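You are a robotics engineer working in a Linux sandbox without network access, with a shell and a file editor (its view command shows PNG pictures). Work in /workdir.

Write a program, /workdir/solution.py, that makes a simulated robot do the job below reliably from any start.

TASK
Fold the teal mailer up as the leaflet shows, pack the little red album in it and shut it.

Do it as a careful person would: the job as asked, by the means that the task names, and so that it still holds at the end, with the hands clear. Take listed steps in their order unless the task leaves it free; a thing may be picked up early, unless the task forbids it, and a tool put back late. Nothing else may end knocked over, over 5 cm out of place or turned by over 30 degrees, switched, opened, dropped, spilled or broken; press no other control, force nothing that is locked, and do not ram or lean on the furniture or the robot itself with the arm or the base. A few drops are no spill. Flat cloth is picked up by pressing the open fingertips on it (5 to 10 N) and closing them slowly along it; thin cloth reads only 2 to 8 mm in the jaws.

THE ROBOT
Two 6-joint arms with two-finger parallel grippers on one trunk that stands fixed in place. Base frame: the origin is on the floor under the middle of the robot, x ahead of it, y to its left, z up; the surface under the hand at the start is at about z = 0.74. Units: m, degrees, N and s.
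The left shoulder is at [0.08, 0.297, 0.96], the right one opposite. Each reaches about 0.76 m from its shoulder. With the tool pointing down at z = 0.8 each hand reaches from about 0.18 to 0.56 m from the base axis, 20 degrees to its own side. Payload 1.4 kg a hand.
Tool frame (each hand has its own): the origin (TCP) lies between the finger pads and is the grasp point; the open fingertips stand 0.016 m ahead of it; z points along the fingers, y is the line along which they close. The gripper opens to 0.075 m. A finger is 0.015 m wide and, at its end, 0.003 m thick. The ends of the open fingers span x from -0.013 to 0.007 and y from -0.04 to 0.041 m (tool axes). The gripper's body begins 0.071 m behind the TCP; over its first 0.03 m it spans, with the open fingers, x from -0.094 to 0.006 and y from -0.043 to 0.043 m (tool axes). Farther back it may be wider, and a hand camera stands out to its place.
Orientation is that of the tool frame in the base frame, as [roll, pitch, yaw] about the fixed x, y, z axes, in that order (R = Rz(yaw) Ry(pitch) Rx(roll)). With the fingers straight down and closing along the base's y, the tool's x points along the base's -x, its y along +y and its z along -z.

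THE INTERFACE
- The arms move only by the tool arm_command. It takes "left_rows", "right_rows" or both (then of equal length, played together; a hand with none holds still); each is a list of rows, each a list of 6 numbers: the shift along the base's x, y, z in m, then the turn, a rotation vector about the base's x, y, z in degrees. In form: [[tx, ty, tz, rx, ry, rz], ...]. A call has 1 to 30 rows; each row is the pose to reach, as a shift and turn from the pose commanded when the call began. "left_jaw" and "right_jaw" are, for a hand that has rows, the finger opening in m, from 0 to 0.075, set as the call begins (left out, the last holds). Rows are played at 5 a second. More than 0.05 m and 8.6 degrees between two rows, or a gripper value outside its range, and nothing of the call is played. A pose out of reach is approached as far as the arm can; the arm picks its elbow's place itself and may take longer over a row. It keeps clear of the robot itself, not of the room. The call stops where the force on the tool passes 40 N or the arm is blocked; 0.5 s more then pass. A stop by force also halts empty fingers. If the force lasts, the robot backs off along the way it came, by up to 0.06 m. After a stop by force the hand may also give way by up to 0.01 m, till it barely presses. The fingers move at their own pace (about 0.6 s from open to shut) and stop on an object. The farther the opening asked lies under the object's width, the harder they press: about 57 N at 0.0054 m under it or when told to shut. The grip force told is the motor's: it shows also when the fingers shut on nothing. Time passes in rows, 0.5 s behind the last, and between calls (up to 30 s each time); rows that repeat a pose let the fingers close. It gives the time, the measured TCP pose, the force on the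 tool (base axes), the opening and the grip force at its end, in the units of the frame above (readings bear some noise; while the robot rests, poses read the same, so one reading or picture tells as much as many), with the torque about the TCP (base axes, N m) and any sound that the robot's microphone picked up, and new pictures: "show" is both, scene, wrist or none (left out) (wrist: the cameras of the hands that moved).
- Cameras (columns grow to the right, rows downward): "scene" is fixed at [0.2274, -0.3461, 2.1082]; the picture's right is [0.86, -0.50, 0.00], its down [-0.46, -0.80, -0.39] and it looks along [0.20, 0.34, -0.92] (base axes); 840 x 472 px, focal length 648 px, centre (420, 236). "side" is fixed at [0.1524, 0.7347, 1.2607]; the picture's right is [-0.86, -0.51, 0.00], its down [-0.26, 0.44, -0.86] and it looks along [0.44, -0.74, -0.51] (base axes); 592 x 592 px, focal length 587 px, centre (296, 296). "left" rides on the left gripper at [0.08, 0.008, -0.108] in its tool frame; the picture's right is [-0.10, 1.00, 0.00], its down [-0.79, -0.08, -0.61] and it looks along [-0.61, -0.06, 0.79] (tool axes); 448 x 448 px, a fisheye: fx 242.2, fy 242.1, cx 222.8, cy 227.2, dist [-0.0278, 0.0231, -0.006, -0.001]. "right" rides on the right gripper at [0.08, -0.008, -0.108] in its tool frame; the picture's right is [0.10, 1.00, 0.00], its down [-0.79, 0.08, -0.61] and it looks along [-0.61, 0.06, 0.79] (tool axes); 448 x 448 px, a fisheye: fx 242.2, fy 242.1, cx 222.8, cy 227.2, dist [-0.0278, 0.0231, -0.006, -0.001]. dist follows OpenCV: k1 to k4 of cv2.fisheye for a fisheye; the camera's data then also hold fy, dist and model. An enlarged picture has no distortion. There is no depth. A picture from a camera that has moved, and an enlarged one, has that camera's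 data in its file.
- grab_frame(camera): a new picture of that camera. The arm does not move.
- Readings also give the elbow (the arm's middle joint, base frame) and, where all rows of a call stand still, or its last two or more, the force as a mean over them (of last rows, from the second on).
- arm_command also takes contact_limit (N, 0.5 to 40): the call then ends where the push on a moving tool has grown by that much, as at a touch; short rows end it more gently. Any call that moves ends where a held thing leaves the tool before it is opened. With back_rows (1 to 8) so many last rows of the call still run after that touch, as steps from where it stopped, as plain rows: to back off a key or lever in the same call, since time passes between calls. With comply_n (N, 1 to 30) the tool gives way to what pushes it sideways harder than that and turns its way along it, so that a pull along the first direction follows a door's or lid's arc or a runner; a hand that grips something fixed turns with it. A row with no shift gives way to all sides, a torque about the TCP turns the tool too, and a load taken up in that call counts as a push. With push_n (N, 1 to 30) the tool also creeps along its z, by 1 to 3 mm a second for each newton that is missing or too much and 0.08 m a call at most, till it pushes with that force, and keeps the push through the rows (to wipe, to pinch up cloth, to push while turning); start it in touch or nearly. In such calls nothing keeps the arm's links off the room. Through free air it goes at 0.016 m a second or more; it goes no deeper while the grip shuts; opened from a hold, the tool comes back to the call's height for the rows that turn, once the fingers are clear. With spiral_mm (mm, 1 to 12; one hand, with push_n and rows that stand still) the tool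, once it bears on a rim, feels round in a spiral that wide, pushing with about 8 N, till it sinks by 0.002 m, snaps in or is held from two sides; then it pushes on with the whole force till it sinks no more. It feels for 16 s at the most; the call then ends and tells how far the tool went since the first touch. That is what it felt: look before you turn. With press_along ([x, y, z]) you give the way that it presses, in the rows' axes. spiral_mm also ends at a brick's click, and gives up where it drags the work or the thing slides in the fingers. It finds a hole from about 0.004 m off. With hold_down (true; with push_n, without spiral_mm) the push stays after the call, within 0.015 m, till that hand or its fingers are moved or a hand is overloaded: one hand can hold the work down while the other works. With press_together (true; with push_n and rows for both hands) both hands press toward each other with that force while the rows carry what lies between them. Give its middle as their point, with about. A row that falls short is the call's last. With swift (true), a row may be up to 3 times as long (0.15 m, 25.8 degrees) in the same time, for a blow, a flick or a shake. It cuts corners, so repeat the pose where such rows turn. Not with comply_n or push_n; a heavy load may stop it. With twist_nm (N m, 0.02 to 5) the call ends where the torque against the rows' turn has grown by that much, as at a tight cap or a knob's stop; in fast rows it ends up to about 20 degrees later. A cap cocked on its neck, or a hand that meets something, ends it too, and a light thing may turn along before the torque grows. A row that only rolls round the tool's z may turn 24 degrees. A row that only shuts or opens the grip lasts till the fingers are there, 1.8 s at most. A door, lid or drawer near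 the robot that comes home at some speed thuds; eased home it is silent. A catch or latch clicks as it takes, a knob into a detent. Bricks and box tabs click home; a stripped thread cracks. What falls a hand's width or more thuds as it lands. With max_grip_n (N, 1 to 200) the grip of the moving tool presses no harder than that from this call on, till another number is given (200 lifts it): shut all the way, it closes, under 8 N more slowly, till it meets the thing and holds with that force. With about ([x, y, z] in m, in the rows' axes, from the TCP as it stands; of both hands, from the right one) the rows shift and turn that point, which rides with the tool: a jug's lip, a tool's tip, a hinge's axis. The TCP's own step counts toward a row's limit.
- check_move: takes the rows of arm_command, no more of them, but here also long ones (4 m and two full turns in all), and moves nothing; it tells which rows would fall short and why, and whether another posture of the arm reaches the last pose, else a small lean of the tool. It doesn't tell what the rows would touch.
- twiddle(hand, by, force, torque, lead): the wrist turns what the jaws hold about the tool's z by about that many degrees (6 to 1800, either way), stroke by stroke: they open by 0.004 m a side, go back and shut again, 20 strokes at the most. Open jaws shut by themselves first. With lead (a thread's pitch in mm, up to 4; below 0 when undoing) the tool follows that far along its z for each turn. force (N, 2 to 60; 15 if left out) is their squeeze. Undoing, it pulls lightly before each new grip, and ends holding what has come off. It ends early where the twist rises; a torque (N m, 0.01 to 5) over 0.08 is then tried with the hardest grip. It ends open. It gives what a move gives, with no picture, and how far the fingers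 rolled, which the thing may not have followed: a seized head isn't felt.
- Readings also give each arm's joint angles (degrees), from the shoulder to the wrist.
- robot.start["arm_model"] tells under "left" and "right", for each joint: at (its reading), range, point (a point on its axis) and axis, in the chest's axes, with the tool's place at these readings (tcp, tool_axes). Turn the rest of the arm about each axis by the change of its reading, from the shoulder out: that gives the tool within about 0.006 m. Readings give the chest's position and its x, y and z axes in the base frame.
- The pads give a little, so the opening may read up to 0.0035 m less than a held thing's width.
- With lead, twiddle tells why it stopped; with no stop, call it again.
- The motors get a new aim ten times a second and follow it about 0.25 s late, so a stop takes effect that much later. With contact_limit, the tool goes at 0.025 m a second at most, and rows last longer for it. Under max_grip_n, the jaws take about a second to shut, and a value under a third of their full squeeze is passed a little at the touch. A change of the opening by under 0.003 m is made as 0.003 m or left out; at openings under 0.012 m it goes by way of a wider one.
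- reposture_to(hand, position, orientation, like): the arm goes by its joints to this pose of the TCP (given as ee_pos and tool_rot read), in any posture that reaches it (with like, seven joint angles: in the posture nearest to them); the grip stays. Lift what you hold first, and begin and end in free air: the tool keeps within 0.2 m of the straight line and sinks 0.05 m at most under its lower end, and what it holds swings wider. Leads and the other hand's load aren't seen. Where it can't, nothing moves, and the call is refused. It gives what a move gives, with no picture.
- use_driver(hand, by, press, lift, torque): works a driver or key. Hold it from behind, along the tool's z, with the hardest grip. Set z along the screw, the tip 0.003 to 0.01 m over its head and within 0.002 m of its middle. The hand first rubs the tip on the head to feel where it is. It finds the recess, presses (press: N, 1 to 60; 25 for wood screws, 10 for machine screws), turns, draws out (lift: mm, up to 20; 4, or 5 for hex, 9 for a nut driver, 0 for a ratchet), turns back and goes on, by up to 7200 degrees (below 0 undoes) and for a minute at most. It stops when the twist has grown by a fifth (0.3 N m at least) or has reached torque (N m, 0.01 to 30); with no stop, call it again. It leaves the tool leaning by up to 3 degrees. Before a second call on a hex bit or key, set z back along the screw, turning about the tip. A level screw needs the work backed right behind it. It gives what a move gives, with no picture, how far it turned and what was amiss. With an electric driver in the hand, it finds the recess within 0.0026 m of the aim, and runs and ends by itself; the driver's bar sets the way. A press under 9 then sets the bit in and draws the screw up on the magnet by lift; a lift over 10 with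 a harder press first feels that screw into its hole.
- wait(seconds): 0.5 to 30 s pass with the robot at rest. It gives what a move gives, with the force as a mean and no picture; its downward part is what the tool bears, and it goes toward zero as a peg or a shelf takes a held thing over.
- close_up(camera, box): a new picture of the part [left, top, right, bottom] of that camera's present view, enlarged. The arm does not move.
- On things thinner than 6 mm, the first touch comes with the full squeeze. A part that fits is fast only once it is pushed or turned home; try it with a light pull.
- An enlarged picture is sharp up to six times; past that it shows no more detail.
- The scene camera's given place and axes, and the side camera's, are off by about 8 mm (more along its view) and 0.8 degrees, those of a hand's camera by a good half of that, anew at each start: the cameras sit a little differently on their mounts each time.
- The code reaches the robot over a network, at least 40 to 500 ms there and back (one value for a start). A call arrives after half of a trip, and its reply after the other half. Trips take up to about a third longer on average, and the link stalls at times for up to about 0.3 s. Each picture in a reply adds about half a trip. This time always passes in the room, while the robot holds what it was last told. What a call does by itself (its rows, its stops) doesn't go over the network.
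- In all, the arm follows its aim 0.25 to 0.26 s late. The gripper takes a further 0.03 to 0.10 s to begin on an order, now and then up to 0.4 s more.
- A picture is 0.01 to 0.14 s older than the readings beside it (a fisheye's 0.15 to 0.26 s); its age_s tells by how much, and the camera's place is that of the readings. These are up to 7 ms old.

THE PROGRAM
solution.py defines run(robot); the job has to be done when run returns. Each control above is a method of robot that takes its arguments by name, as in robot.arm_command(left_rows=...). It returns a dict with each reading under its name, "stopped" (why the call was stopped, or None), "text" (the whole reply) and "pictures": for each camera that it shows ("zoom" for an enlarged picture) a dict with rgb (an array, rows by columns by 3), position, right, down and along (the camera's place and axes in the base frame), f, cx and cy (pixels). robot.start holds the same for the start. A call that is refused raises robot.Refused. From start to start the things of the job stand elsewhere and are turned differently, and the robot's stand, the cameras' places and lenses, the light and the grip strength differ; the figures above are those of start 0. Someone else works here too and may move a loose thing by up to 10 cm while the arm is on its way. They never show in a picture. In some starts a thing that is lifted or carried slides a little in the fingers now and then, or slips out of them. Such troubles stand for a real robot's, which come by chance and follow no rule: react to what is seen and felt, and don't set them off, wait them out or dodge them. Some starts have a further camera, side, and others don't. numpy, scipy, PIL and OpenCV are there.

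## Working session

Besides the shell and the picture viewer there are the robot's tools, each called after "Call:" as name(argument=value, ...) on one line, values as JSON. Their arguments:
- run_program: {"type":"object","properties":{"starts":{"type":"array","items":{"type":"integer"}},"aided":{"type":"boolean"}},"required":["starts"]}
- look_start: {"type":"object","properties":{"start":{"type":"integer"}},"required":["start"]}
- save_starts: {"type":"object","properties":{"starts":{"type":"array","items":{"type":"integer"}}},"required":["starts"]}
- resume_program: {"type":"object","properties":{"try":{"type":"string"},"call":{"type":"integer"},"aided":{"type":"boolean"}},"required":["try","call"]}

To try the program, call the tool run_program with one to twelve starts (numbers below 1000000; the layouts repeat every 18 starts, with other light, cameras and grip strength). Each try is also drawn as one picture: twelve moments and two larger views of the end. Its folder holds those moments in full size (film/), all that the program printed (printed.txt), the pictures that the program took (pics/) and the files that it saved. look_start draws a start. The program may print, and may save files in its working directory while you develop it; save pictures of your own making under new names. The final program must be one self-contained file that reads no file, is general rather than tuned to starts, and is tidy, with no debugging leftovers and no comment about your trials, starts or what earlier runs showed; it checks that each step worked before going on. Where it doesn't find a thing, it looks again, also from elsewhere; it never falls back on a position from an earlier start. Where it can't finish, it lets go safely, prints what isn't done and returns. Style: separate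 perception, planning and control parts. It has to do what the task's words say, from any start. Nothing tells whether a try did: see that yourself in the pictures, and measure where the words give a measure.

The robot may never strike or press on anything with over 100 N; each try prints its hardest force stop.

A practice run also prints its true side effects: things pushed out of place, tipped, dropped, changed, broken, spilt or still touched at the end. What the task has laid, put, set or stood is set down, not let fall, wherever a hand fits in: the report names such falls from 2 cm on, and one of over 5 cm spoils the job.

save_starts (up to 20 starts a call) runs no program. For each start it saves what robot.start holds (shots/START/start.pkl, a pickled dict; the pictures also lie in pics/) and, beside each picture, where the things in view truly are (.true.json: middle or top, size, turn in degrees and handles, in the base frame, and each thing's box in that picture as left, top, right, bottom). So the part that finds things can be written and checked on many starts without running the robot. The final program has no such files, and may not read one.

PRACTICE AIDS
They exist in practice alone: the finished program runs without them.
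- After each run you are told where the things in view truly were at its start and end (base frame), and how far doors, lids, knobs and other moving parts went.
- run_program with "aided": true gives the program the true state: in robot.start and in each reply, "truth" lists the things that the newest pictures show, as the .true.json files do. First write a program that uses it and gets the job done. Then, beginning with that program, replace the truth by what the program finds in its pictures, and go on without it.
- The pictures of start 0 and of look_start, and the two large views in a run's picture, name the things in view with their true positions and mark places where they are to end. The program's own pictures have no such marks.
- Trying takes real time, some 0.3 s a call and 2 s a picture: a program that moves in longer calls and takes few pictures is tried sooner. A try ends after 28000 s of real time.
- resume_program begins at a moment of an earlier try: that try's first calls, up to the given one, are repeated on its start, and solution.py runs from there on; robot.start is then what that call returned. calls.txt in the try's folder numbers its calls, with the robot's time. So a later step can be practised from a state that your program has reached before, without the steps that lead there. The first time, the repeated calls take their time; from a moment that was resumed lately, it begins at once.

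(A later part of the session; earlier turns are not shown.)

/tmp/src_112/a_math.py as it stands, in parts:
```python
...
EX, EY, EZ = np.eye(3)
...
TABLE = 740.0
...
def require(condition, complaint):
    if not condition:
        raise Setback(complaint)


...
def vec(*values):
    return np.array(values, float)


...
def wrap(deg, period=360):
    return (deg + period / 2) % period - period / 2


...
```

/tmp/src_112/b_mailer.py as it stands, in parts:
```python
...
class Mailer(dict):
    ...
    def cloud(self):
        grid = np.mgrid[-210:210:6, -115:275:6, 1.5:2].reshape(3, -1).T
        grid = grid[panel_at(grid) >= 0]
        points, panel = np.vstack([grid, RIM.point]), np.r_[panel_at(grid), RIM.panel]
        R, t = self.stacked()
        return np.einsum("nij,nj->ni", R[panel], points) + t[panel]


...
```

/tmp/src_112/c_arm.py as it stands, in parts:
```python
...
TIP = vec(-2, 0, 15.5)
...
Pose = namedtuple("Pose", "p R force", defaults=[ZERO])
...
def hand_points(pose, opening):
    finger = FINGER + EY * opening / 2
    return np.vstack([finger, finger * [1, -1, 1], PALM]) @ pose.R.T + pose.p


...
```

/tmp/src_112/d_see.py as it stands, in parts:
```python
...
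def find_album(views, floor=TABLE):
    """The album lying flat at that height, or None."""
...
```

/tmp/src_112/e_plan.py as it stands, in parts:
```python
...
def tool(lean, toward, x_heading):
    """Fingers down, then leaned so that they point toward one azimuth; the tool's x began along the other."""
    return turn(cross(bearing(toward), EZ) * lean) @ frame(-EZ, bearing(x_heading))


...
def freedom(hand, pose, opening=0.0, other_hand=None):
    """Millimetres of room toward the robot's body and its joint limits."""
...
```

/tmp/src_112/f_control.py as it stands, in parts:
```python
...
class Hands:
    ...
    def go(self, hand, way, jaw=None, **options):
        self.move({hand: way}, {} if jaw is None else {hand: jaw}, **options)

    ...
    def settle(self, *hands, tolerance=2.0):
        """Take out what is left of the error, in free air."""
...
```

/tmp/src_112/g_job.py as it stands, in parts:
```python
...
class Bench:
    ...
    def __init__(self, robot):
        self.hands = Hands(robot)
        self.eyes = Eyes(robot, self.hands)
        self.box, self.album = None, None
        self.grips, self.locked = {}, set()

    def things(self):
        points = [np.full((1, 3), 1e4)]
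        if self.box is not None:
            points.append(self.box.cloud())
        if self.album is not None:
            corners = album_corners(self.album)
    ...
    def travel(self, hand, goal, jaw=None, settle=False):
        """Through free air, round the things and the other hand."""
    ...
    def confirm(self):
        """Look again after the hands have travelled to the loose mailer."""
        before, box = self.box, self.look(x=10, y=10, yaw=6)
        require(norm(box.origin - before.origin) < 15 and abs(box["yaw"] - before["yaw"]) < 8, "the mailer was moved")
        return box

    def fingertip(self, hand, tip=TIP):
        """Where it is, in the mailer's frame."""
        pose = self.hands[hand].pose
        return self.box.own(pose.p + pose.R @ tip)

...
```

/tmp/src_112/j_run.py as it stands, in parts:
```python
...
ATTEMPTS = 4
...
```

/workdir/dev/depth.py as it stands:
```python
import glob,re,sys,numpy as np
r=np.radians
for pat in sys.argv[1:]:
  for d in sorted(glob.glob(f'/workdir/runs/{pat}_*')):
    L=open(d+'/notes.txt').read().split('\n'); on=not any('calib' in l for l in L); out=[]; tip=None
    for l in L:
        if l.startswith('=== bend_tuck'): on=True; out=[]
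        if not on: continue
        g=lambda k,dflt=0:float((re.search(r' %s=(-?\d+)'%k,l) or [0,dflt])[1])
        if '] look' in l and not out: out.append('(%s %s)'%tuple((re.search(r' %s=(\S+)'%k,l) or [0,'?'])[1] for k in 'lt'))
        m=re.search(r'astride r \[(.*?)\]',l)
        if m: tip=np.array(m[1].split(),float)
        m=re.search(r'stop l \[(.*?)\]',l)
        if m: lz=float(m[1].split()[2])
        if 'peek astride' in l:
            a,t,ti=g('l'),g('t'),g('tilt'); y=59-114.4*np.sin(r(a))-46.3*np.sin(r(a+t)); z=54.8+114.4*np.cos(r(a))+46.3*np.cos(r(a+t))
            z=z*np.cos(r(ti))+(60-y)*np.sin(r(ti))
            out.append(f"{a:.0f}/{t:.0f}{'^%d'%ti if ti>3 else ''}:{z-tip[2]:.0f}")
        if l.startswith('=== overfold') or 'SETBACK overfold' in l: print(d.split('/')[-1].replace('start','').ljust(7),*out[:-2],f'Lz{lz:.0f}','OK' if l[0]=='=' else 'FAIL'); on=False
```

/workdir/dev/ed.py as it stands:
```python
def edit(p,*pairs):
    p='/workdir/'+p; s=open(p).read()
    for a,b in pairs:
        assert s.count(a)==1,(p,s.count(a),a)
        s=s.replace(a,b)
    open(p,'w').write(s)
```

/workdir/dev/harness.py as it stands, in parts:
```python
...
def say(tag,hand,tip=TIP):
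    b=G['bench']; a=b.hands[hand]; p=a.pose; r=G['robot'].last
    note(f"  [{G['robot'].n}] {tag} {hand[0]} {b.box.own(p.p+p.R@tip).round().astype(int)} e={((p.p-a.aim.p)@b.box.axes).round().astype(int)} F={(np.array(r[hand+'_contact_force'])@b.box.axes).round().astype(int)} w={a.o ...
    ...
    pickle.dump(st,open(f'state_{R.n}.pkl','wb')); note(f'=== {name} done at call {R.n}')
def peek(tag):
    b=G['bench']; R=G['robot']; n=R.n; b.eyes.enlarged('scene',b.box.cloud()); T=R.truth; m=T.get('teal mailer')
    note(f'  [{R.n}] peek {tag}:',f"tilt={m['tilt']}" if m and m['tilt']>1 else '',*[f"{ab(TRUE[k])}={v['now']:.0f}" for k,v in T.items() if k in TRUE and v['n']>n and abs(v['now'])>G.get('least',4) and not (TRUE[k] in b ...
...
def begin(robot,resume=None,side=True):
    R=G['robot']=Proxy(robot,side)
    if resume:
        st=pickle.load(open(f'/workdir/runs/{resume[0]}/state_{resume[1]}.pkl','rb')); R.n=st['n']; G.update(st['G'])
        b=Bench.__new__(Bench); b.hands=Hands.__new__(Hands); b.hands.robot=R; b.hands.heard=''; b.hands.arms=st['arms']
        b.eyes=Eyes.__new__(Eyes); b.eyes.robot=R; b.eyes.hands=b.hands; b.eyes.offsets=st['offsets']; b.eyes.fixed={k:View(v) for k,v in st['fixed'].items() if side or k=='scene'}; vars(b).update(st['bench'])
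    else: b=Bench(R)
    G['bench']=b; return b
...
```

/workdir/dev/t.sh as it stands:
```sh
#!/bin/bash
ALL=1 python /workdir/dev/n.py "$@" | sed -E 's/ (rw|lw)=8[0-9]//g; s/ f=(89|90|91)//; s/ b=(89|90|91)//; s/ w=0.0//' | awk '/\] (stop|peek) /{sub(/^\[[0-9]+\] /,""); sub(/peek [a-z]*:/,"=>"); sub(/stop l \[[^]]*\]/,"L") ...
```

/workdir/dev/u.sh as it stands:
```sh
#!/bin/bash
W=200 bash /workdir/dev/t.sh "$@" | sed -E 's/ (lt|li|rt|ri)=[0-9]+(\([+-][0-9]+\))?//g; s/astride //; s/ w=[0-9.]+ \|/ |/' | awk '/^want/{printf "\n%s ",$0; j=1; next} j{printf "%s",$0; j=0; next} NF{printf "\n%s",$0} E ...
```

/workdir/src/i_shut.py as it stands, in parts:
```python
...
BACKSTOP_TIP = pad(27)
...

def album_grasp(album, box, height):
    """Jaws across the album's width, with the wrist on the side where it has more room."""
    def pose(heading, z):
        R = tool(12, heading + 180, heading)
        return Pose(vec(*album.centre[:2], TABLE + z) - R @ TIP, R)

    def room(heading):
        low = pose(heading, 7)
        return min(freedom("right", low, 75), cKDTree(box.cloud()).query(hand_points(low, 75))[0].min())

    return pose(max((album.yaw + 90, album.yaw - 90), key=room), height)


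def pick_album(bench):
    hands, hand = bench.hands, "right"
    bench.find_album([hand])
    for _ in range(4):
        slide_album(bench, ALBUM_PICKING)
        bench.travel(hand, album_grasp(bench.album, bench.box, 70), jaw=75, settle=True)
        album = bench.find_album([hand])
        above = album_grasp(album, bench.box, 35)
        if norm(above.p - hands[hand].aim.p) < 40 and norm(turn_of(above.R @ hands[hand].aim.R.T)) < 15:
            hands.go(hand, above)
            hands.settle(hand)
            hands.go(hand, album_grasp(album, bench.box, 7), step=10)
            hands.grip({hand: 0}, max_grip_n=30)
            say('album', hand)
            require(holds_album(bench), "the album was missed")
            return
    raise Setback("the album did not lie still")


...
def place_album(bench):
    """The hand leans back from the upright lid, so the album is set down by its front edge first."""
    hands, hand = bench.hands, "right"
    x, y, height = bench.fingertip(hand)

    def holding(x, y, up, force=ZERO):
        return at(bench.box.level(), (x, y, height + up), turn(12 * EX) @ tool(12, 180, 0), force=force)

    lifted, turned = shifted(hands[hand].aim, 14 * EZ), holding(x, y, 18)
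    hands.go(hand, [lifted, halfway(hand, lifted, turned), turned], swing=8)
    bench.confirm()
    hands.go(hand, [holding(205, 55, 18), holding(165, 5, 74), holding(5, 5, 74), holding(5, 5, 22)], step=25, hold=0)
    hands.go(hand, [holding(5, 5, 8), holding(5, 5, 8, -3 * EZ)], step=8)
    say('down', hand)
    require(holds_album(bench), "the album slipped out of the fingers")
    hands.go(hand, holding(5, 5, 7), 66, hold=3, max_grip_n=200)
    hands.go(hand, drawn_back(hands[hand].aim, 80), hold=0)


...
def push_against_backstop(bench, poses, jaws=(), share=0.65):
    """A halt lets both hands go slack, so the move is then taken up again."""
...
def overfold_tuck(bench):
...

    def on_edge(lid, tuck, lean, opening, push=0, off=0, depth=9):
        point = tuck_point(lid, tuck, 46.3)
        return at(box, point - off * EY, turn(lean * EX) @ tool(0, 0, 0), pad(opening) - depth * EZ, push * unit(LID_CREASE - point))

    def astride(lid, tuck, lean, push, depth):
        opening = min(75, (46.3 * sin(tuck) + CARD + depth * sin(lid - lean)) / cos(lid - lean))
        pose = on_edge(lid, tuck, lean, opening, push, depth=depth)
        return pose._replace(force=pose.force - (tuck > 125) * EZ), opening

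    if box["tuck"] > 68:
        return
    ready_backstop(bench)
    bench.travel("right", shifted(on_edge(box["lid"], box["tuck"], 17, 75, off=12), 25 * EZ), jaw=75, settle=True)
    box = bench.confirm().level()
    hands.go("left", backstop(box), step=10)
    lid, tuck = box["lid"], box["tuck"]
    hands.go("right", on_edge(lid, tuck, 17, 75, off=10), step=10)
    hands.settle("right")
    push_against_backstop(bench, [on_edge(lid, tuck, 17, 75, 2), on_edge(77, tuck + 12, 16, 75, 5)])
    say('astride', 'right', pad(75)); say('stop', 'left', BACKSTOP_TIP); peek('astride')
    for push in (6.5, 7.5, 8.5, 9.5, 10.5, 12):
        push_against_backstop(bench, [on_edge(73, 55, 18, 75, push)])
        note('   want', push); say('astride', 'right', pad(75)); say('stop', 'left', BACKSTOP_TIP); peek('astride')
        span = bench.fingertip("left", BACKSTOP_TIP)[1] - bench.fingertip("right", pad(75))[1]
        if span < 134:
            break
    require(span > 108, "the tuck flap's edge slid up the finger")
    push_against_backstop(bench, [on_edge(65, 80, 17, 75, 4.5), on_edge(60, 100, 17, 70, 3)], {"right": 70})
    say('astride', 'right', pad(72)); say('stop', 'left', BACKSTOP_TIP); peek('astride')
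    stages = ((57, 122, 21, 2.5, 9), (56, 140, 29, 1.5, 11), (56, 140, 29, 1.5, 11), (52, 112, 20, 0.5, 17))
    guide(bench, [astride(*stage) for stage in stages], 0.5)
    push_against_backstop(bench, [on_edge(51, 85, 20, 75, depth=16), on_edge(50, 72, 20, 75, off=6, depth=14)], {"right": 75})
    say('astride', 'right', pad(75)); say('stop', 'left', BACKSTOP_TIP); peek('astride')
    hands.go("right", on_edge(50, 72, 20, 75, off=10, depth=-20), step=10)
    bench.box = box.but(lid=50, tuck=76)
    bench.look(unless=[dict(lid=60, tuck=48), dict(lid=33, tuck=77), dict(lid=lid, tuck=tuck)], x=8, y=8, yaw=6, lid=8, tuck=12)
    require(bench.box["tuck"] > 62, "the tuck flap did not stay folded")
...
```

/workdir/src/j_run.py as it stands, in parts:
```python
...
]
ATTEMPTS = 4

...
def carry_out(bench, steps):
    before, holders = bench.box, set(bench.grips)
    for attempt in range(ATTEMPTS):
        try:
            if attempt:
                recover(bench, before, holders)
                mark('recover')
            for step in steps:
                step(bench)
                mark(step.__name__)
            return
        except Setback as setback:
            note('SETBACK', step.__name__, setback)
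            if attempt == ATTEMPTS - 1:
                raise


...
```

```bash
cd /workdir; grep -A4 "=== bend_tuck done at call 570" runs/111_start110/notes.txt | cut -c1-200; grep -B1 "=== bend_tuck done at call 570" runs/111_start110/notes.txt | cut -c1-200;  grep -B1 -A2 "=== bend_tuck done at call 569" runs/111_start105/notes.txt | cut -c1-200; python - <<'EOF'
import cv2,numpy as np
cv2.imwrite('/tmp/a.png',np.vstack([cv2.resize(cv2.imread(f),None,fx=1.2,fy=1.2) for f in ('/workdir/runs/111_start110/look_0576.jpg',)]))
EOF
```

```text
=== bend_tuck done at call 570
  [576] look [420  25] -48 z0 p-0 r-0 n558 b1 | dxy=[0 0] dyaw=-0 tilt=0 b=91 l=79 lw=88 lt=86(+4) li=93(-3) f=91(-5) rw=88 t=28
  [580] astride r [ -3 -62  82] e=[-3 25 16] F=[ 0 -2 -1] w=74.9
  [580] stop l [-1 59 43] e=[-1 -4 -3] F=[1 3 0] w=27.0
  [581] peek astride:  b=91 l=52 lw=88 lt=86 li=93 f=91 rw=88 t=27
  [570] look [420  25] -48 z1 p0 r-0 n573 b4 | dxy=[-1  0] dyaw=-0 tilt=0 b=91 l=79 lw=88 lt=86(+4) li=93(-3) f=91(-5) rw=88 t=28
=== bend_tuck done at call 570
  [569] look [425  23] -49 z1 p0 r-0 n605 b1 | dxy=[-1 -1] dyaw=-0 tilt=0 b=91 l=77 rw=88(-4) lw=88 t=26 rt=86(+4) f=91(-4) lt=86(+4) li=94(-4)
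=== bend_tuck done at call 569
  [577] look [425  23] -49 z2 p-1 r-0 n519 b1 | dxy=[-1 -1] dyaw=-1 tilt=0 b=91 l=74 rw=88(-3) lw=88 t=26 rt=86(+4) f=91 lt=86(+4) li=94(-4)
  [581] astride r [ -2 -86  67] e=[-2  5 -1] F=[ 0 -7  1] w=74.9
```

View /tmp/a.png

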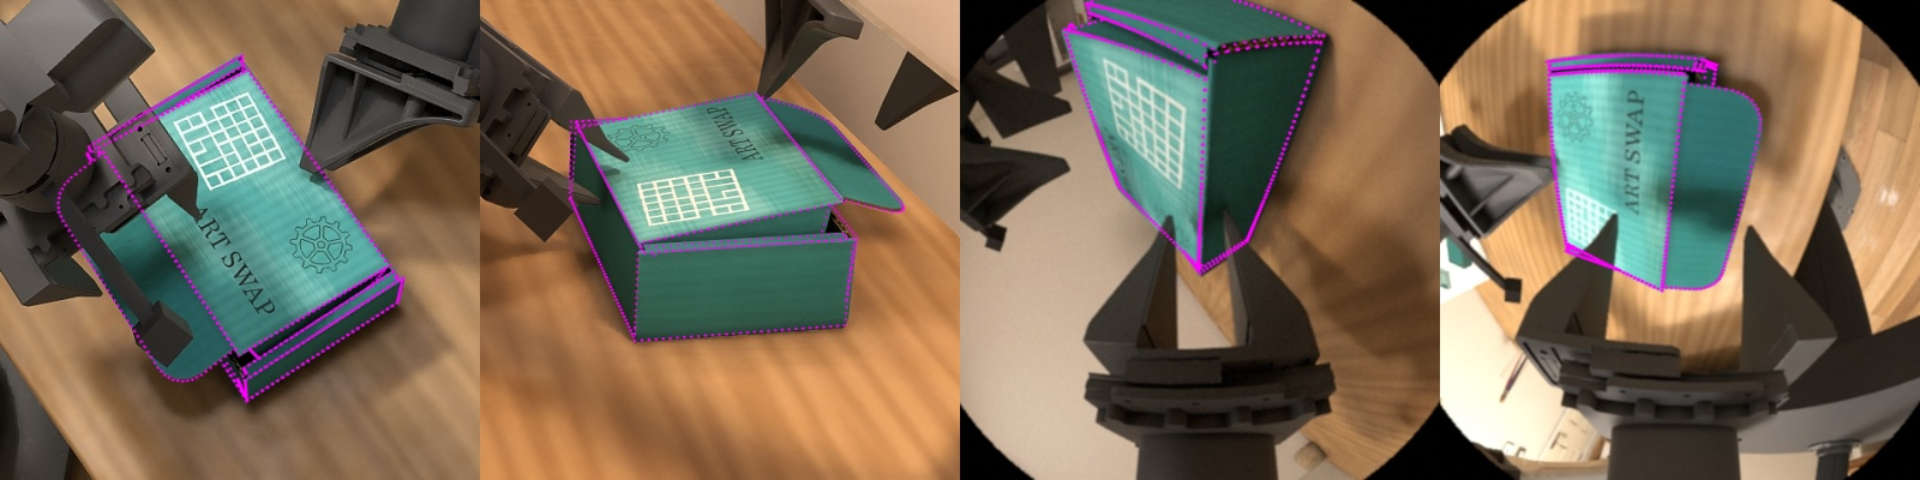

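```bash
cd /workdir; python - <<'EOF'
import sys; sys.path.insert(0,'dev')
from ed import edit
edit('src/i_shut.py',
('on_edge(77, tuck + 12, 16, 75, 5)])','on_edge(min(lid - 2, 74), tuck + 12, 15, 75, 5)])'),
('''[on_edge(73, 55, 18, 75, push)])''','''[on_edge(71, 55, 17, 75, push)])'''),
('push=0, off=0, depth=9):','push=0, off=0, depth=6):'),
('''        span = bench.fingertip("left", BACKSTOP_TIP)[1] - bench.fingertip("right", pad(75))[1]
        if span < 134:
            break
    require(span > 108, "the tuck flap's edge slid up the finger")
    push_against_backstop(bench, [on_edge(65, 80, 17, 75, 4.5), on_edge(60, 100, 17, 70, 3)], {"right": 70})
''','''        if span() < 134:
            break
    require(span() > 108, "the tuck flap's edge slid up the finger")
    push_against_backstop(bench, [on_edge(60, 100, 17, 70, 3)], {"right": 70})
    require(span() > 100, "the tuck flap's edge slid up the finger")
'''),
('''    if box["tuck"] > 68:
        return
    ready_backstop''','''    def span():
        return bench.fingertip("left", BACKSTOP_TIP)[1] - bench.fingertip("right", pad(hands["right"].jaw))[1]

    if box["tuck"] > 68:
        return
    ready_backstop'''))
EOF
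sed -i 's/^def peek(tag):/def peek(tag):\n    if G.get("nopeek"): return/' dev/harness.py
```

```text
(no output)
```

Call:
resume_program(try="111_start102", call=546, aided=true)

```text
start 102: the program ran to its end; ended at 821 s after 15 calls; force stops 0; side effects: swap box back is still touched; picture: runs/119_start102/film.png
truly, at the start (base frame, m): teal mailer middle [0.403, -0.002, 0.741], turned -78.0 degrees; little red album middle [0.63, -0.173, 0.751], turned -137.0 degrees; teal mailer inside top [0.407, -0.001, 0.743], turned -78.0 degrees; teal mailer left front ear middle [0.298, 0.094, 0.741], turned to -0.0 degrees (shut 90.0, open 0.0); teal mailer left wall top middle [0.373, 0.145, 0.741], turned to 0.0 degrees (shut 90.0, open 0.0); teal mailer left outer wall middle [0.379, 0.115, 0.741], turned to -0.0 degrees (shut 90.0, open 0.0); teal mailer left inner wall middle [0.367, 0.173, 0.741], turned to 0.0 degrees (shut 90.0, open 0.0); teal mailer right front ear middle [0.344, -0.133, 0.741], turned to -0.0 degrees (shut 90.0, open 0.0); teal mailer right inner wall middle [0.439, -0.178, 0.741], turned to 0.0 degrees (shut 90.0, open 0.0); teal mailer right wall top middle [0.434, -0.149, 0.741], turned to 0.0 degrees (shut 90.0, open 0.0); teal mailer right outer wall middle [0.428, -0.12, 0.741], turned to -0.0 degrees (shut 90.0, open 0.0); teal mailer front wall middle [0.32, -0.019, 0.741], turned to 0.0 degrees (shut 90.0, open 0.0); teal mailer left back ear middle [0.463, 0.128, 0.741], turned to 0.0 degrees (shut 90.0, open 0.0); teal mailer right back ear middle [0.509, -0.099, 0.741], turned to 0.0 degrees (shut 90.0, open 0.0); teal mailer back wall middle [0.487, 0.015, 0.741], turned to -0.0 degrees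 (shut 90.0, open 0.0); teal mailer left lid wing middle [0.55, 0.131, 0.741], turned to 0.0 degrees (shut 90.0, open 0.0)
truly, at the end (base frame, m): teal mailer middle [0.425, 0.015, 0.741], turned -47.0 degrees; teal mailer back wall middle [0.467, 0.055, 0.768], turned to 91.4 degrees (shut 90.0, open 0.0); teal mailer lid middle [0.426, 0.017, 0.809], turned to 73.7 degrees (shut 90.0, open 0.0); teal mailer tuck flap middle [0.369, -0.036, 0.82], turned to 25.2 degrees (shut 90.0, open 0.0); teal mailer left back ear middle [0.387, 0.103, 0.766], turned to 89.5 degrees (shut 90.0, open 0.0); teal mailer left lid wing middle [0.365, 0.073, 0.791], turned to 88.2 degrees (shut 90.0, open 0.0); teal mailer left wall top middle [0.363, 0.081, 0.795], turned to 81.8 degrees (shut 90.0, open 0.0); teal mailer front wall middle [0.382, -0.025, 0.768], turned to 90.6 degrees (shut 90.0, open 0.0); teal mailer left inner wall middle [0.366, 0.079, 0.769], turned to 97.3 degrees (shut 90.0, open 0.0); teal mailer right lid wing middle [0.478, -0.048, 0.791], turned to 88.2 degrees (shut 90.0, open 0.0); teal mailer right wall top middle [0.486, -0.051, 0.795], turned to 90.1 degrees (shut 90.0, open 0.0); teal mailer left outer wall middle [0.361, 0.084, 0.768], turned to 89.5 degrees (shut 90.0, open 0.0); teal mailer right inner wall middle [0.483, -0.048, 0.768], turned to 89.2 degrees (shut 90.0, open 0.0); teal mailer right outer wall middle [0.488, -0.053, 0.768], turned to 89.5 degrees (shut 90.0, open 0.0); mailer leaflet middle [0.814, 0.335, 0.873], turned -42.0 degrees
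truly, parts that move: teal mailer left front ear turns from 90 (shut) to 0 (open) degrees: -0 at the start, -0 to -0 on the way, -0 at the end; teal mailer left wall top turns from 90 (shut) to 0 (open) degrees: 0 at the start, 0 to 81.8 on the way, 81.8 at the end; teal mailer left outer wall turns from 90 (shut) to 0 (open) degrees: -0 at the start, -0 to 89.5 on the way, 89.5 at the end; teal mailer left inner wall turns from 90 (shut) to 0 (open) degrees: 0 at the start, 0 to 97.3 on the way, 97.3 at the end; teal mailer right front ear turns from 90 (shut) to 0 (open) degrees: -0 at the start, -0 to -0 on the way, -0 at the end; teal mailer right inner wall turns from 90 (shut) to 0 (open) degrees: 0 at the start, 0 to 89.2 on the way, 89.2 at the end; teal mailer right wall top turns from 90 (shut) to 0 (open) degrees: 0 at the start, 0 to 90.1 on the way, 90.1 at the end; teal mailer right outer wall turns from 90 (shut) to 0 (open) degrees: -0 at the start, -0 to 89.5 on the way, 89.5 at the end
```

Call:
resume_program(try="111_start105", call=569, aided=true)

```text
start 105: the program ran to its end; ended at 983 s after 34 calls; force stops 0; side effects: swap box back is still touched; picture: runs/120_start105/film.png
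truly, at the start (base frame, m): teal mailer middle [0.268, 0.124, 0.741], turned -29.0 degrees; little red album middle [0.551, -0.06, 0.751], turned 160.0 degrees; teal mailer inside top [0.27, 0.128, 0.743], turned -29.0 degrees; teal mailer back wall middle [0.309, 0.2, 0.741], turned to -0.0 degrees (shut 90.0, open 0.0); teal mailer lid middle [0.349, 0.273, 0.741], turned to -0.0 degrees (shut 90.0, open 0.0); teal mailer right back ear middle [0.41, 0.143, 0.741], turned to 0.0 degrees (shut 90.0, open 0.0); teal mailer right lid wing middle [0.439, 0.226, 0.741], turned to 0.0 degrees (shut 90.0, open 0.0); teal mailer left lid wing middle [0.261, 0.323, 0.741], turned to 0.0 degrees (shut 90.0, open 0.0); teal mailer left back ear middle [0.207, 0.254, 0.741], turned to 0.0 degrees (shut 90.0, open 0.0); teal mailer tuck flap middle [0.388, 0.343, 0.741], turned to -0.0 degrees (shut 90.0, open 0.0); teal mailer right outer wall middle [0.373, 0.067, 0.741], turned to -0.0 degrees (shut 90.0, open 0.0); teal mailer right wall top middle [0.4, 0.053, 0.741], turned to 0.0 degrees (shut 90.0, open 0.0); teal mailer left outer wall middle [0.163, 0.182, 0.741], turned to -0.0 degrees (shut 90.0, open 0.0); teal mailer right inner wall middle [0.425, 0.038, 0.741], turned to 0.0 degrees (shut 90.0, open 0.0); teal mailer front wall middle [0.227, 0.05, 0.741], turned to 0.0 degrees (shut 90.0, open 0.0); teal mailer left wall top middle [0.137, 0.196, 0.741], turned to 0.0 degrees (shut 90.0, open 0.0)
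truly, at the end (base frame, m): teal mailer middle [0.424, 0.021, 0.741], turned -50.0 degrees; teal mailer tuck flap middle [0.391, -0.008, 0.863], turned to 74.1 degrees (shut 90.0, open 0.0); teal mailer back wall middle [0.469, 0.059, 0.768], turned to 90.6 degrees (shut 90.0, open 0.0); teal mailer lid middle [0.438, 0.032, 0.834], turned to 45.4 degrees (shut 90.0, open 0.0); teal mailer left back ear middle [0.391, 0.111, 0.766], turned to 89.5 degrees (shut 90.0, open 0.0); teal mailer left lid wing middle [0.373, 0.086, 0.822], turned to 86.8 degrees (shut 90.0, open 0.0); teal mailer left wall top middle [0.366, 0.09, 0.795], turned to 85.7 degrees (shut 90.0, open 0.0); teal mailer left inner wall middle [0.368, 0.087, 0.769], turned to 93.5 degrees (shut 90.0, open 0.0); teal mailer right lid wing middle [0.48, -0.041, 0.822], turned to 86.7 degrees (shut 90.0, open 0.0); teal mailer left outer wall middle [0.364, 0.092, 0.768], turned to 89.5 degrees (shut 90.0, open 0.0); teal mailer right wall top middle [0.483, -0.048, 0.795], turned to 86.5 degrees (shut 90.0, open 0.0); teal mailer right inner wall middle [0.48, -0.045, 0.769], turned to 92.7 degrees (shut 90.0, open 0.0); teal mailer front wall middle [0.38, -0.017, 0.768], turned to 90.6 degrees (shut 90.0, open 0.0); teal mailer right outer wall middle [0.485, -0.05, 0.768], turned to 89.5 degrees (shut 90.0, open 0.0); teal mailer left front ear middle [0.341, 0.068, 0.766], turned to 89.5 degrees (shut 90.0, open 0.0)
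truly, parts that move: teal mailer back wall turns from 90 (shut) to 0 (open) degrees: -0 at the start, -0 to 91.4 on the way, 90.6 at the end; teal mailer lid turns from 90 (shut) to 0 (open) degrees: -0 at the start, -0 to 77.3 on the way, 45.4 at the end; teal mailer right back ear turns from 90 (shut) to 0 (open) degrees: 0 at the start, 0 to 89.5 on the way, 89.5 at the end; teal mailer right lid wing turns from 90 (shut) to 0 (open) degrees: 0 at the start, 0 to 88.3 on the way, 86.7 at the end; teal mailer left lid wing turns from 90 (shut) to 0 (open) degrees: 0 at the start, 0 to 88.3 on the way, 86.8 at the end; teal mailer left back ear turns from 90 (shut) to 0 (open) degrees: 0 at the start, 0 to 89.5 on the way, 89.5 at the end; teal mailer tuck flap turns from 90 (shut) to 0 (open) degrees: -0 at the start, -0 to 142.2 on the way, 74.1 at the end; teal mailer right outer wall turns from 90 (shut) to 0 (open) degrees: -0 at the start, -0 to 89.5 on the way, 89.5 at the end
```

Call:
resume_program(try="111_start110", call=570, aided=true)

```text
start 110: the program ran to its end; ended at 944 s after 34 calls; force stops 0; side effects: none; picture: runs/121_start110/film.png
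truly, at the start (base frame, m): teal mailer middle [0.348, 0.107, 0.741], turned -29.0 degrees; little red album middle [0.642, -0.091, 0.751], turned -81.0 degrees; teal mailer inside top [0.35, 0.111, 0.743], turned -29.0 degrees; teal mailer back wall middle [0.389, 0.182, 0.741], turned to -0.0 degrees (shut 90.0, open 0.0); teal mailer left back ear middle [0.286, 0.236, 0.741], turned to 0.0 degrees (shut 90.0, open 0.0); teal mailer left outer wall middle [0.243, 0.164, 0.741], turned to -0.0 degrees (shut 90.0, open 0.0); teal mailer lid middle [0.429, 0.256, 0.741], turned to -0.0 degrees (shut 90.0, open 0.0); teal mailer left lid wing middle [0.341, 0.306, 0.741], turned to 0.0 degrees (shut 90.0, open 0.0); teal mailer left wall top middle [0.216, 0.179, 0.741], turned to 0.0 degrees (shut 90.0, open 0.0); teal mailer left inner wall middle [0.191, 0.193, 0.741], turned to 0.0 degrees (shut 90.0, open 0.0); teal mailer right back ear middle [0.49, 0.126, 0.741], turned to 0.0 degrees (shut 90.0, open 0.0); teal mailer front wall middle [0.307, 0.032, 0.741], turned to 0.0 degrees (shut 90.0, open 0.0); teal mailer left front ear middle [0.206, 0.088, 0.741], turned to -0.0 degrees (shut 90.0, open 0.0); teal mailer right lid wing middle [0.519, 0.209, 0.741], turned to 0.0 degrees (shut 90.0, open 0.0); teal mailer right outer wall middle [0.453, 0.05, 0.741], turned to -0.0 degrees (shut 90.0, open 0.0); teal mailer tuck flap middle [0.467, 0.327, 0.741], turned to -0.0 degrees (shut 90.0, open 0.0)
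truly, at the end (base frame, m): teal mailer middle [0.425, 0.028, 0.741], turned -47.0 degrees; little red album middle [0.444, 0.014, 0.754], turned 41.0 degrees; teal mailer tuck flap middle [0.389, -0.006, 0.853], turned to 75.3 degrees (shut 90.0, open 0.0); teal mailer back wall middle [0.468, 0.068, 0.768], turned to 90.4 degrees (shut 90.0, open 0.0); teal mailer lid middle [0.435, 0.037, 0.831], turned to 50.4 degrees (shut 90.0, open 0.0); teal mailer left back ear middle [0.387, 0.116, 0.767], turned to 89.5 degrees (shut 90.0, open 0.0); teal mailer left lid wing middle [0.369, 0.089, 0.817], turned to 87.4 degrees (shut 90.0, open 0.0); teal mailer left wall top middle [0.363, 0.094, 0.795], turned to 85.9 degrees (shut 90.0, open 0.0); teal mailer left inner wall middle [0.366, 0.091, 0.769], turned to 93.3 degrees (shut 90.0, open 0.0); teal mailer left outer wall middle [0.361, 0.096, 0.768], turned to 89.5 degrees (shut 90.0, open 0.0); teal mailer right lid wing middle [0.482, -0.032, 0.817], turned to 87.4 degrees (shut 90.0, open 0.0); teal mailer right wall top middle [0.486, -0.038, 0.795], turned to 87.4 degrees (shut 90.0, open 0.0); teal mailer front wall middle [0.382, -0.012, 0.768], turned to 90.6 degrees (shut 90.0, open 0.0); teal mailer right inner wall middle [0.484, -0.035, 0.769], turned to 91.8 degrees (shut 90.0, open 0.0); teal mailer right outer wall middle [0.489, -0.041, 0.768], turned to 89.5 degrees (shut 90.0, open 0.0); mailer leaflet middle [0.703, 0.446, 0.873], turned -44.0 degrees
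truly, parts that move: teal mailer back wall turns from 90 (shut) to 0 (open) degrees: -0 at the start, -0 to 91.4 on the way, 90.4 at the end; teal mailer left back ear turns from 90 (shut) to 0 (open) degrees: 0 at the start, 0 to 89.5 on the way, 89.5 at the end; teal mailer left outer wall turns from 90 (shut) to 0 (open) degrees: -0 at the start, -0 to 89.5 on the way, 89.5 at the end; teal mailer lid turns from 90 (shut) to 0 (open) degrees: -0 at the start, -0 to 79.4 on the way, 50.4 at the end; teal mailer left lid wing turns from 90 (shut) to 0 (open) degrees: 0 at the start, 0 to 88.4 on the way, 87.4 at the end; teal mailer left wall top turns from 90 (shut) to 0 (open) degrees: 0 at the start, 0 to 85.9 on the way, 85.9 at the end; teal mailer left inner wall turns from 90 (shut) to 0 (open) degrees: 0 at the start, 0 to 93.3 on the way, 93.3 at the end; teal mailer right back ear turns from 90 (shut) to 0 (open) degrees: 0 at the start, 0 to 0 on the way, 0 at the end
```

```bash
cd /workdir; python dev/depth.py 119 120 121; for r in 119 120 121; do bash dev/u.sh $r | cut -c1-150 | tail -2; done
```

```text
119_102 (74 25) Lz45 FAIL
120_105 (74 26) 72/42:13 72/57^4:13 64/84:11 58/104:11 54/118:14 49/138:19 49/137:21 Lz46 OK
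121_110 (79 28) 77/44^6:9 77/54^7:5 76/57^7:5 66/86^5:6 58/106:7 57/119:9 56/140:11 56/140:11 Lz43 OK
want 6.5 [560] r [-5 -32 84] e=[-5 48 30] F=[0 0 1] | L e=[-3 -11 -1] F=[2 2 -1] w=26.9 | => l=74 t=25
SETBACK overfold_tuck the tuck flap's edge slid up the finger at call 561
[603] [424 23] -49 z2 n646 b1 | l=45 t=74
=== overfold_tuck 603
[604] [423 29] -47 n517 b1 | t=75 l=50
=== overfold_tuck 604
```

```bash
cd /workdir; python - <<'EOF'
import sys; sys.path.insert(0,'dev')
from ed import edit
edit('src/i_shut.py',
('on_edge(min(lid - 2, 74), tuck + 12, 15, 75, 5)])','on_edge(min(lid - 3, 74), tuck + 12, 15, 75, 5)])'),
('push=0, off=0, depth=6):','push=0, off=0, depth=bench.varied(8, 11, 6, 12)):'),
('''    lid, tuck = box["lid"], box["tuck"]
    hands.go("right", on_edge(lid, tuck, 17, 75, off=10), step=10)
    hands.settle("right")
    push_against_backstop(bench, [on_edge(lid, tuck, 17, 75, 2), ''','''    lid, tuck = box["lid"] + 1, box["tuck"]
    hands.go("right", on_edge(lid, tuck, 17, 75, off=10), step=10)
    hands.settle("right")
    push_against_backstop(bench, [on_edge(lid, tuck, 17, 75, off=-3), on_edge(lid, tuck, 17, 75, 2), '''),
('''    require(span() > 108, "the tuck flap's edge slid up the finger")''','''    require(span() > 108, "the finger lost the tuck flap's edge")'''),
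('''    require(span() > 100, "the tuck flap's edge slid up the finger")''','''    require(span() > 100, "the finger lost the tuck flap's edge")'''),
# album
('''def album_grasp(album, box, height):
    """Jaws across the album's width, with the wrist on the side where it has more room."""
    def pose(heading, z):
        R = tool(12, heading + 180, heading)
        return Pose(vec(*album.centre[:2], TABLE + z) - R @ TIP, R)

    def room(heading):
        low = pose(heading, 7)
        return min(freedom("right", low, 75), cKDTree(box.cloud()).query(hand_points(low, 75))[0].min())

    return pose(max((album.yaw + 90, album.yaw - 90), key=room), height)
''','''def album_grasp(album, heading, height):
    """Jaws across the album's width, from whichever of its ends lies nearer the heading."""
    heading += wrap(album.yaw + 90 - heading, 180)
    R = tool(12, heading + 180, heading)
    return Pose(vec(*album.centre[:2], TABLE + height) - R @ TIP, R)


def roomier_heading(album, box):
    def room(heading):
        grasp = album_grasp(album, heading, 7)
        return min(freedom("right", grasp, 75), cKDTree(box.cloud()).query(hand_points(grasp, 75))[0].min())

    return max((album.yaw + 90, album.yaw - 90), key=room)
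'''),
('''        bench.travel(hand, album_grasp(bench.album, bench.box, 70), jaw=75, settle=True)
        album = bench.find_album([hand])
        above = album_grasp(album, bench.box, 35)
''','''        heading = roomier_heading(bench.album, bench.box)
        bench.travel(hand, album_grasp(bench.album, heading, 70), jaw=75, settle=True)
        album = bench.find_album([hand])
        above = album_grasp(album, heading, 35)
'''),
('album_grasp(album, bench.box, 7), step=10)','album_grasp(album, heading, 7), step=10)'),
('''    hands.go(hand, [holding(205, 55, 18), holding(165, 5, 74), holding(5, 5, 74), holding(5, 5, 22)], step=25, hold=0)
    hands.go(hand, [holding(5, 5, 8), holding(5, 5, 8, -3 * EZ)], step=8)
''','''    hands.go(hand, [holding(205, 55, 18), holding(175, -18, 74), holding(5, -18, 74), holding(5, 2, 70)], step=25)
    say('above', hand); peek('above')
    bench.confirm()
    hands.go(hand, [holding(5, 4, 22), holding(5, 5, 8), holding(5, 5, 8, -3 * EZ)], step=12)
'''))
edit('src/g_job.py',
('''        self.grips, self.locked = {}, set()
''','''        self.grips, self.locked = {}, set()
        self.attempt = 0

    def varied(self, *values):
        """Another value for each attempt at a stage."""
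        return values[self.attempt % len(values)]
'''))
edit('src/j_run.py',
('''    for attempt in range(ATTEMPTS):
        try:
            if attempt:''','''    for bench.attempt in range(ATTEMPTS):
        try:
            if bench.attempt:'''),
('if attempt == ATTEMPTS - 1:','if bench.attempt == ATTEMPTS - 1:'),
('ATTEMPTS = 4','ATTEMPTS = 5'))
EOF
sed -i "s/vars(b).update(st\['bench'\])/b.attempt=0; vars(b).update(st['bench'])/" dev/harness.py; grep -n "def wrap" -A3 src/a_math.py; grep -n "def find_album" -B2 -A42 src/d_see.py; grep -n "Album\|album" src/b_mailer.py; S=100,111 ALL=1 python dev/n.py 111 set_mailer | cut -c1-170 | head -70
```

```text
61:def wrap(deg, period=360):
62-    return (deg + period / 2) % period - period / 2
63-
64-
255-
256-
257:def find_album(views, floor=TABLE):
258-    """The album lying flat at that height, or None."""
259-    reds = [view.red() for view in views]
260-    top = floor + ALBUM_SIZE[2]
261-    candidates = []
262-    for view, red in zip(views, reds):
263-        seen = cv2.morphologyEx(top_view(view, red, top, 2), cv2.MORPH_CLOSE, np.ones((5, 5)))
264-        for contour in cv2.findContours(seen, cv2.RETR_EXTERNAL, cv2.CHAIN_APPROX_SIMPLE)[0]:
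265-            (column, row), (a, b), angle = cv2.minAreaRect(contour)
266-            if 15 < min(a, b) and max(a, b) < 70:
267-                candidates.append((cv2.contourArea(contour), dict(x=2 * row, y=2 * column - 600, yaw=-angle + (90 if a < b else 0))))
268-    if not candidates:
269-        return None
270-    guesses = [guess for _, guess in sorted(candidates, key=lambda candidate: -candidate[0])[:3]]
271-
272-    def album(values):
273-        return Album(vec(values["x"], values["y"], top - ALBUM_SIZE[2] / 2), values["yaw"])
274-
275-    def patch(view, red, values):
276-        """Red around the album's place, with the print on its cover filled in."""
277-        near = painted([view.project(album(values).centre + 90 * np.array([bearing(a) for a in range(0, 360, 30)]))], view.size)
278-        points = cv2.findNonZero(red & near)
279-        return np.zeros_like(red) if points is None else painted([cv2.convexHull(points)[:, 0]], view.size)
280-
281-    def score(values, patches):
282-        total = 0
283-        for view, red in zip(views, patches):
284-            corners = view.project(album_corners(album(values))).astype("f4")
285-            cover, body = painted([corners[:4]], view.size) > 0, painted([cv2.convexHull(corners)[:, 0]], view.size) > 0
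286-            bare = cover & (red == 0) & (view.tint < WOOD)
287-            total += (int(red[body].sum()) + 0.2 * int(red[cover].sum()) - int(bare.sum())) / view.density(album(guesses[0]).centre) ** 2
288-        return total
289-
290-    results = []
291-    for guess in guesses:
292-        patches = [patch(view, red, guess) for view, red in zip(views, reds)]
293-        values = search(lambda v: score(v, patches), guess, dict(x=6, y=6, yaw=10), (1, 0.5, 0.25, 0.12, 0.06))
294-        results.append((score(values, patches), values))
295-    merit, values = max(results, key=lambda result: result[0])
296-    return album(values) if merit > 2500 else None
297-
298-
299-Sighting = namedtuple("Sighting", "reading travel nominal position axes weight")
140:Album = namedtuple("Album", "centre yaw")
143:def album_corners(album):
146:    return (signs * ALBUM_SIZE / 2) @ turn(EZ * album.yaw).T + album.centre
## start100
[419] album (([603., -179., 751.]), 8) (([3.2, 3.3]), 1)
[425] album (([605., -181., 751.]), 8) (([5.4, 0.8]), 1)
[431] album (([509., -132., 751.]), 17) (([4. , 3.1]), 2)
[437] album (([507., -133., 751.]), 16) (([2.1, 2.2]), 1)
[440] album r [221 119 9] e=[0 1 1] F=[0 2 4] w=55.5
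[445] [386 88] -89 n621 b14 | b=89 lt=86(+4) rw=12 f=89 ri=87(+3)
[447] down r [7 10 10] e=[2 5 -7] F=[1 0 5] w=56.2
[454] [393 111] -80 n146 b67 | dxy=[27 -142] lt=86(+4) rw=11(+4) ri=87(+3)
[458] [366 253] -78 z2 n739 b7 | lt=86(+4) rw=11 ri=87(+3)
[459] album (([394., 79., 754.]), -2) (([-1.5, 0.9]), 1)
album in box (([176., -7., 12.]), (-13.943953156093116))
SETBACK pack_album the album is not in the mailer
[466] [366 252] -78 n709 b7 | b=90 lt=86(+4) rw=11 f=89
=== recover 466
[474] [366 253] -78 n626 b6 | b=90 lt=86(+4) f=89 ri=87(+3)
[482] [393 32] -85 n527 b11 | b=90 lt=86(+4) li=95(-5) f=89 ri=87(+3)
[490] [388 86] -90 n630 b12 | b=90 lt=85(+5) rw=11 li=94(-4) f=89
=== set_mailer_aside 490
[495] [388 86] -90 n802 b11 | dxy=[0 2] b=90 lt=85(+5) rw=11 li=94(-4) f=89 ri=87(+3)
[496] album None
album in box None
[498] album (([416., -107., 751.]), 5) (([3.7, 0.9]), 1)
[504] album (([413., -107., 751.]), 6) (([0.7, 0.4]), 2)
[510] album (([495., -123., 751.]), -2) (([4. , 0.9]), 0)
[515] album (([493., -126., 751.]), -2) (([2.6, -2.1]), 0)
[520] album r [213 105 10] e=[0 1 2] F=[-1 -2 4] w=55.5
[525] [373 78] -101 n724 b11 | b=90 lt=85(+5) rw=12 f=89 ri=87(+3)
SETBACK pack_album the mailer was moved
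[534] [417 92] -71 n559 b14 | dxy=[-1 2] b=90 lt=85(+5) t=0(+16) li=94(-4) f=89
=== recover 534
[542] [418 93] -71 n635 b4 | dxy=[0 2] b=90 lw=1(+4) lt=85(+5) t=0(+8) li=94(-4) f=89 ri=87(+3)
[550] [395 32] -84 n438 b10 | dxy=[2 -3] b=90 lt=85(+5) li=95(-5) f=89 ri=87(+3)
[558] [384 88] -90 n679 b12 | b=90 lw=1(+4) lt=85(+5) t=0(+5) rw=11(+5) li=94(-4) f=90
=== set_mailer_aside 558
[563] [383 88] -90 n807 b11 | b=90 lw=1(+4) lt=85(+5) rw=11(+4) li=94(-4) f=90 ri=87(+3)
[564] album None
album in box None
[566] album (([494., -126., 751.]), -2) (([2.9, 2.3]), 0)
[572] album (([493., -130., 751.]), -2) (([2.4, -1.8]), 0)
[577] album (([493., -126., 751.]), -1) (([2., 2.]), 1)
[583] album (([494., -130., 751.]), -2) (([3.7, -2.5]), 0)
[590] album (([493., -126., 751.]), -2) (([2.4, 2.2]), 0)
SETBACK pack_album the album did not lie still
[597] [384 88] -90 n654 b11 | b=90 lw=1(+3) lt=85(+5) rw=11(+3) li=94(-4) f=90
=== recover 597
[599] album (([494., -126., 751.]), -1) (([2.8, 1.9]), 1)
[603] album (([493., -129., 751.]), -1) (([2.5, -1.1]), 1)
[608] album r [219 108 9] e=[1 0 1] F=[0 -1 2] w=55.5
[613] [371 85] -98 n697 b11 | b=90 lt=85(+5) rw=12 f=90 ri=87(+3)
SETBACK pack_album the mailer was moved
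GAVE UP the mailer was moved at call 615
## start111
[419] album (([609., -178., 751.]), 81) (([-6.6, -4. ]), -1)
[425] album (([614., -178., 751.]), 81) (([-1.6, -4.2]), -1)
[431] album (([502., -130., 751.]), -90) (([-3.9, -1.3]), 0)
[436] album (([503., -131., 751.]), 88) (([-3. , -2.8]), -2)
[441] album r [216 118 10] e=[0 2 2] F=[0 -2 2] w=55.6
[446] [385 86] -90 n711 b5 | f=89 rw=9 lt=85(+5) b=89
[448] down r [6 14 14] e=[1 9 -3] F=[0 0 6] w=55.7
[455] [401 136] -63 n46 b56 | dxy=[36 -117] dyaw=16 rw=8 lt=85(+5) li=94(-4) lw=1(+4)
[459] [364 252] -78 n702 b9 | rw=8(+3) lt=85(+5) li=94(-4) lw=1(+3)
[460] album (([397., 75., 754.]), 0) (([-3.7, 3.2]), -1)
album in box (([180., -3., 13.]), (-11.772369424506678))
SETBACK pack_album the album is not in the mailer
[467] [364 252] -78 n701 b6 | f=89 rw=8(+5) lt=85(+5) b=90(-4) li=94(-4) l=1(+6) lw=1(+4)
=== recover 467
[475] [364 253] -78 n628 b8 | f=89 lt=85(+5) b=90(-4) li=94(-4) l=1(+6) lw=1(+3)
[483] [391 35] -85 n545 b10 | f=89 lt=85(+5) b=90 li=95(-5)
[491] [385 86] -90 n605 b5 | f=89 rw=8 lt=84(+6) b=90 li=95(-5) lw=1(+3)
```

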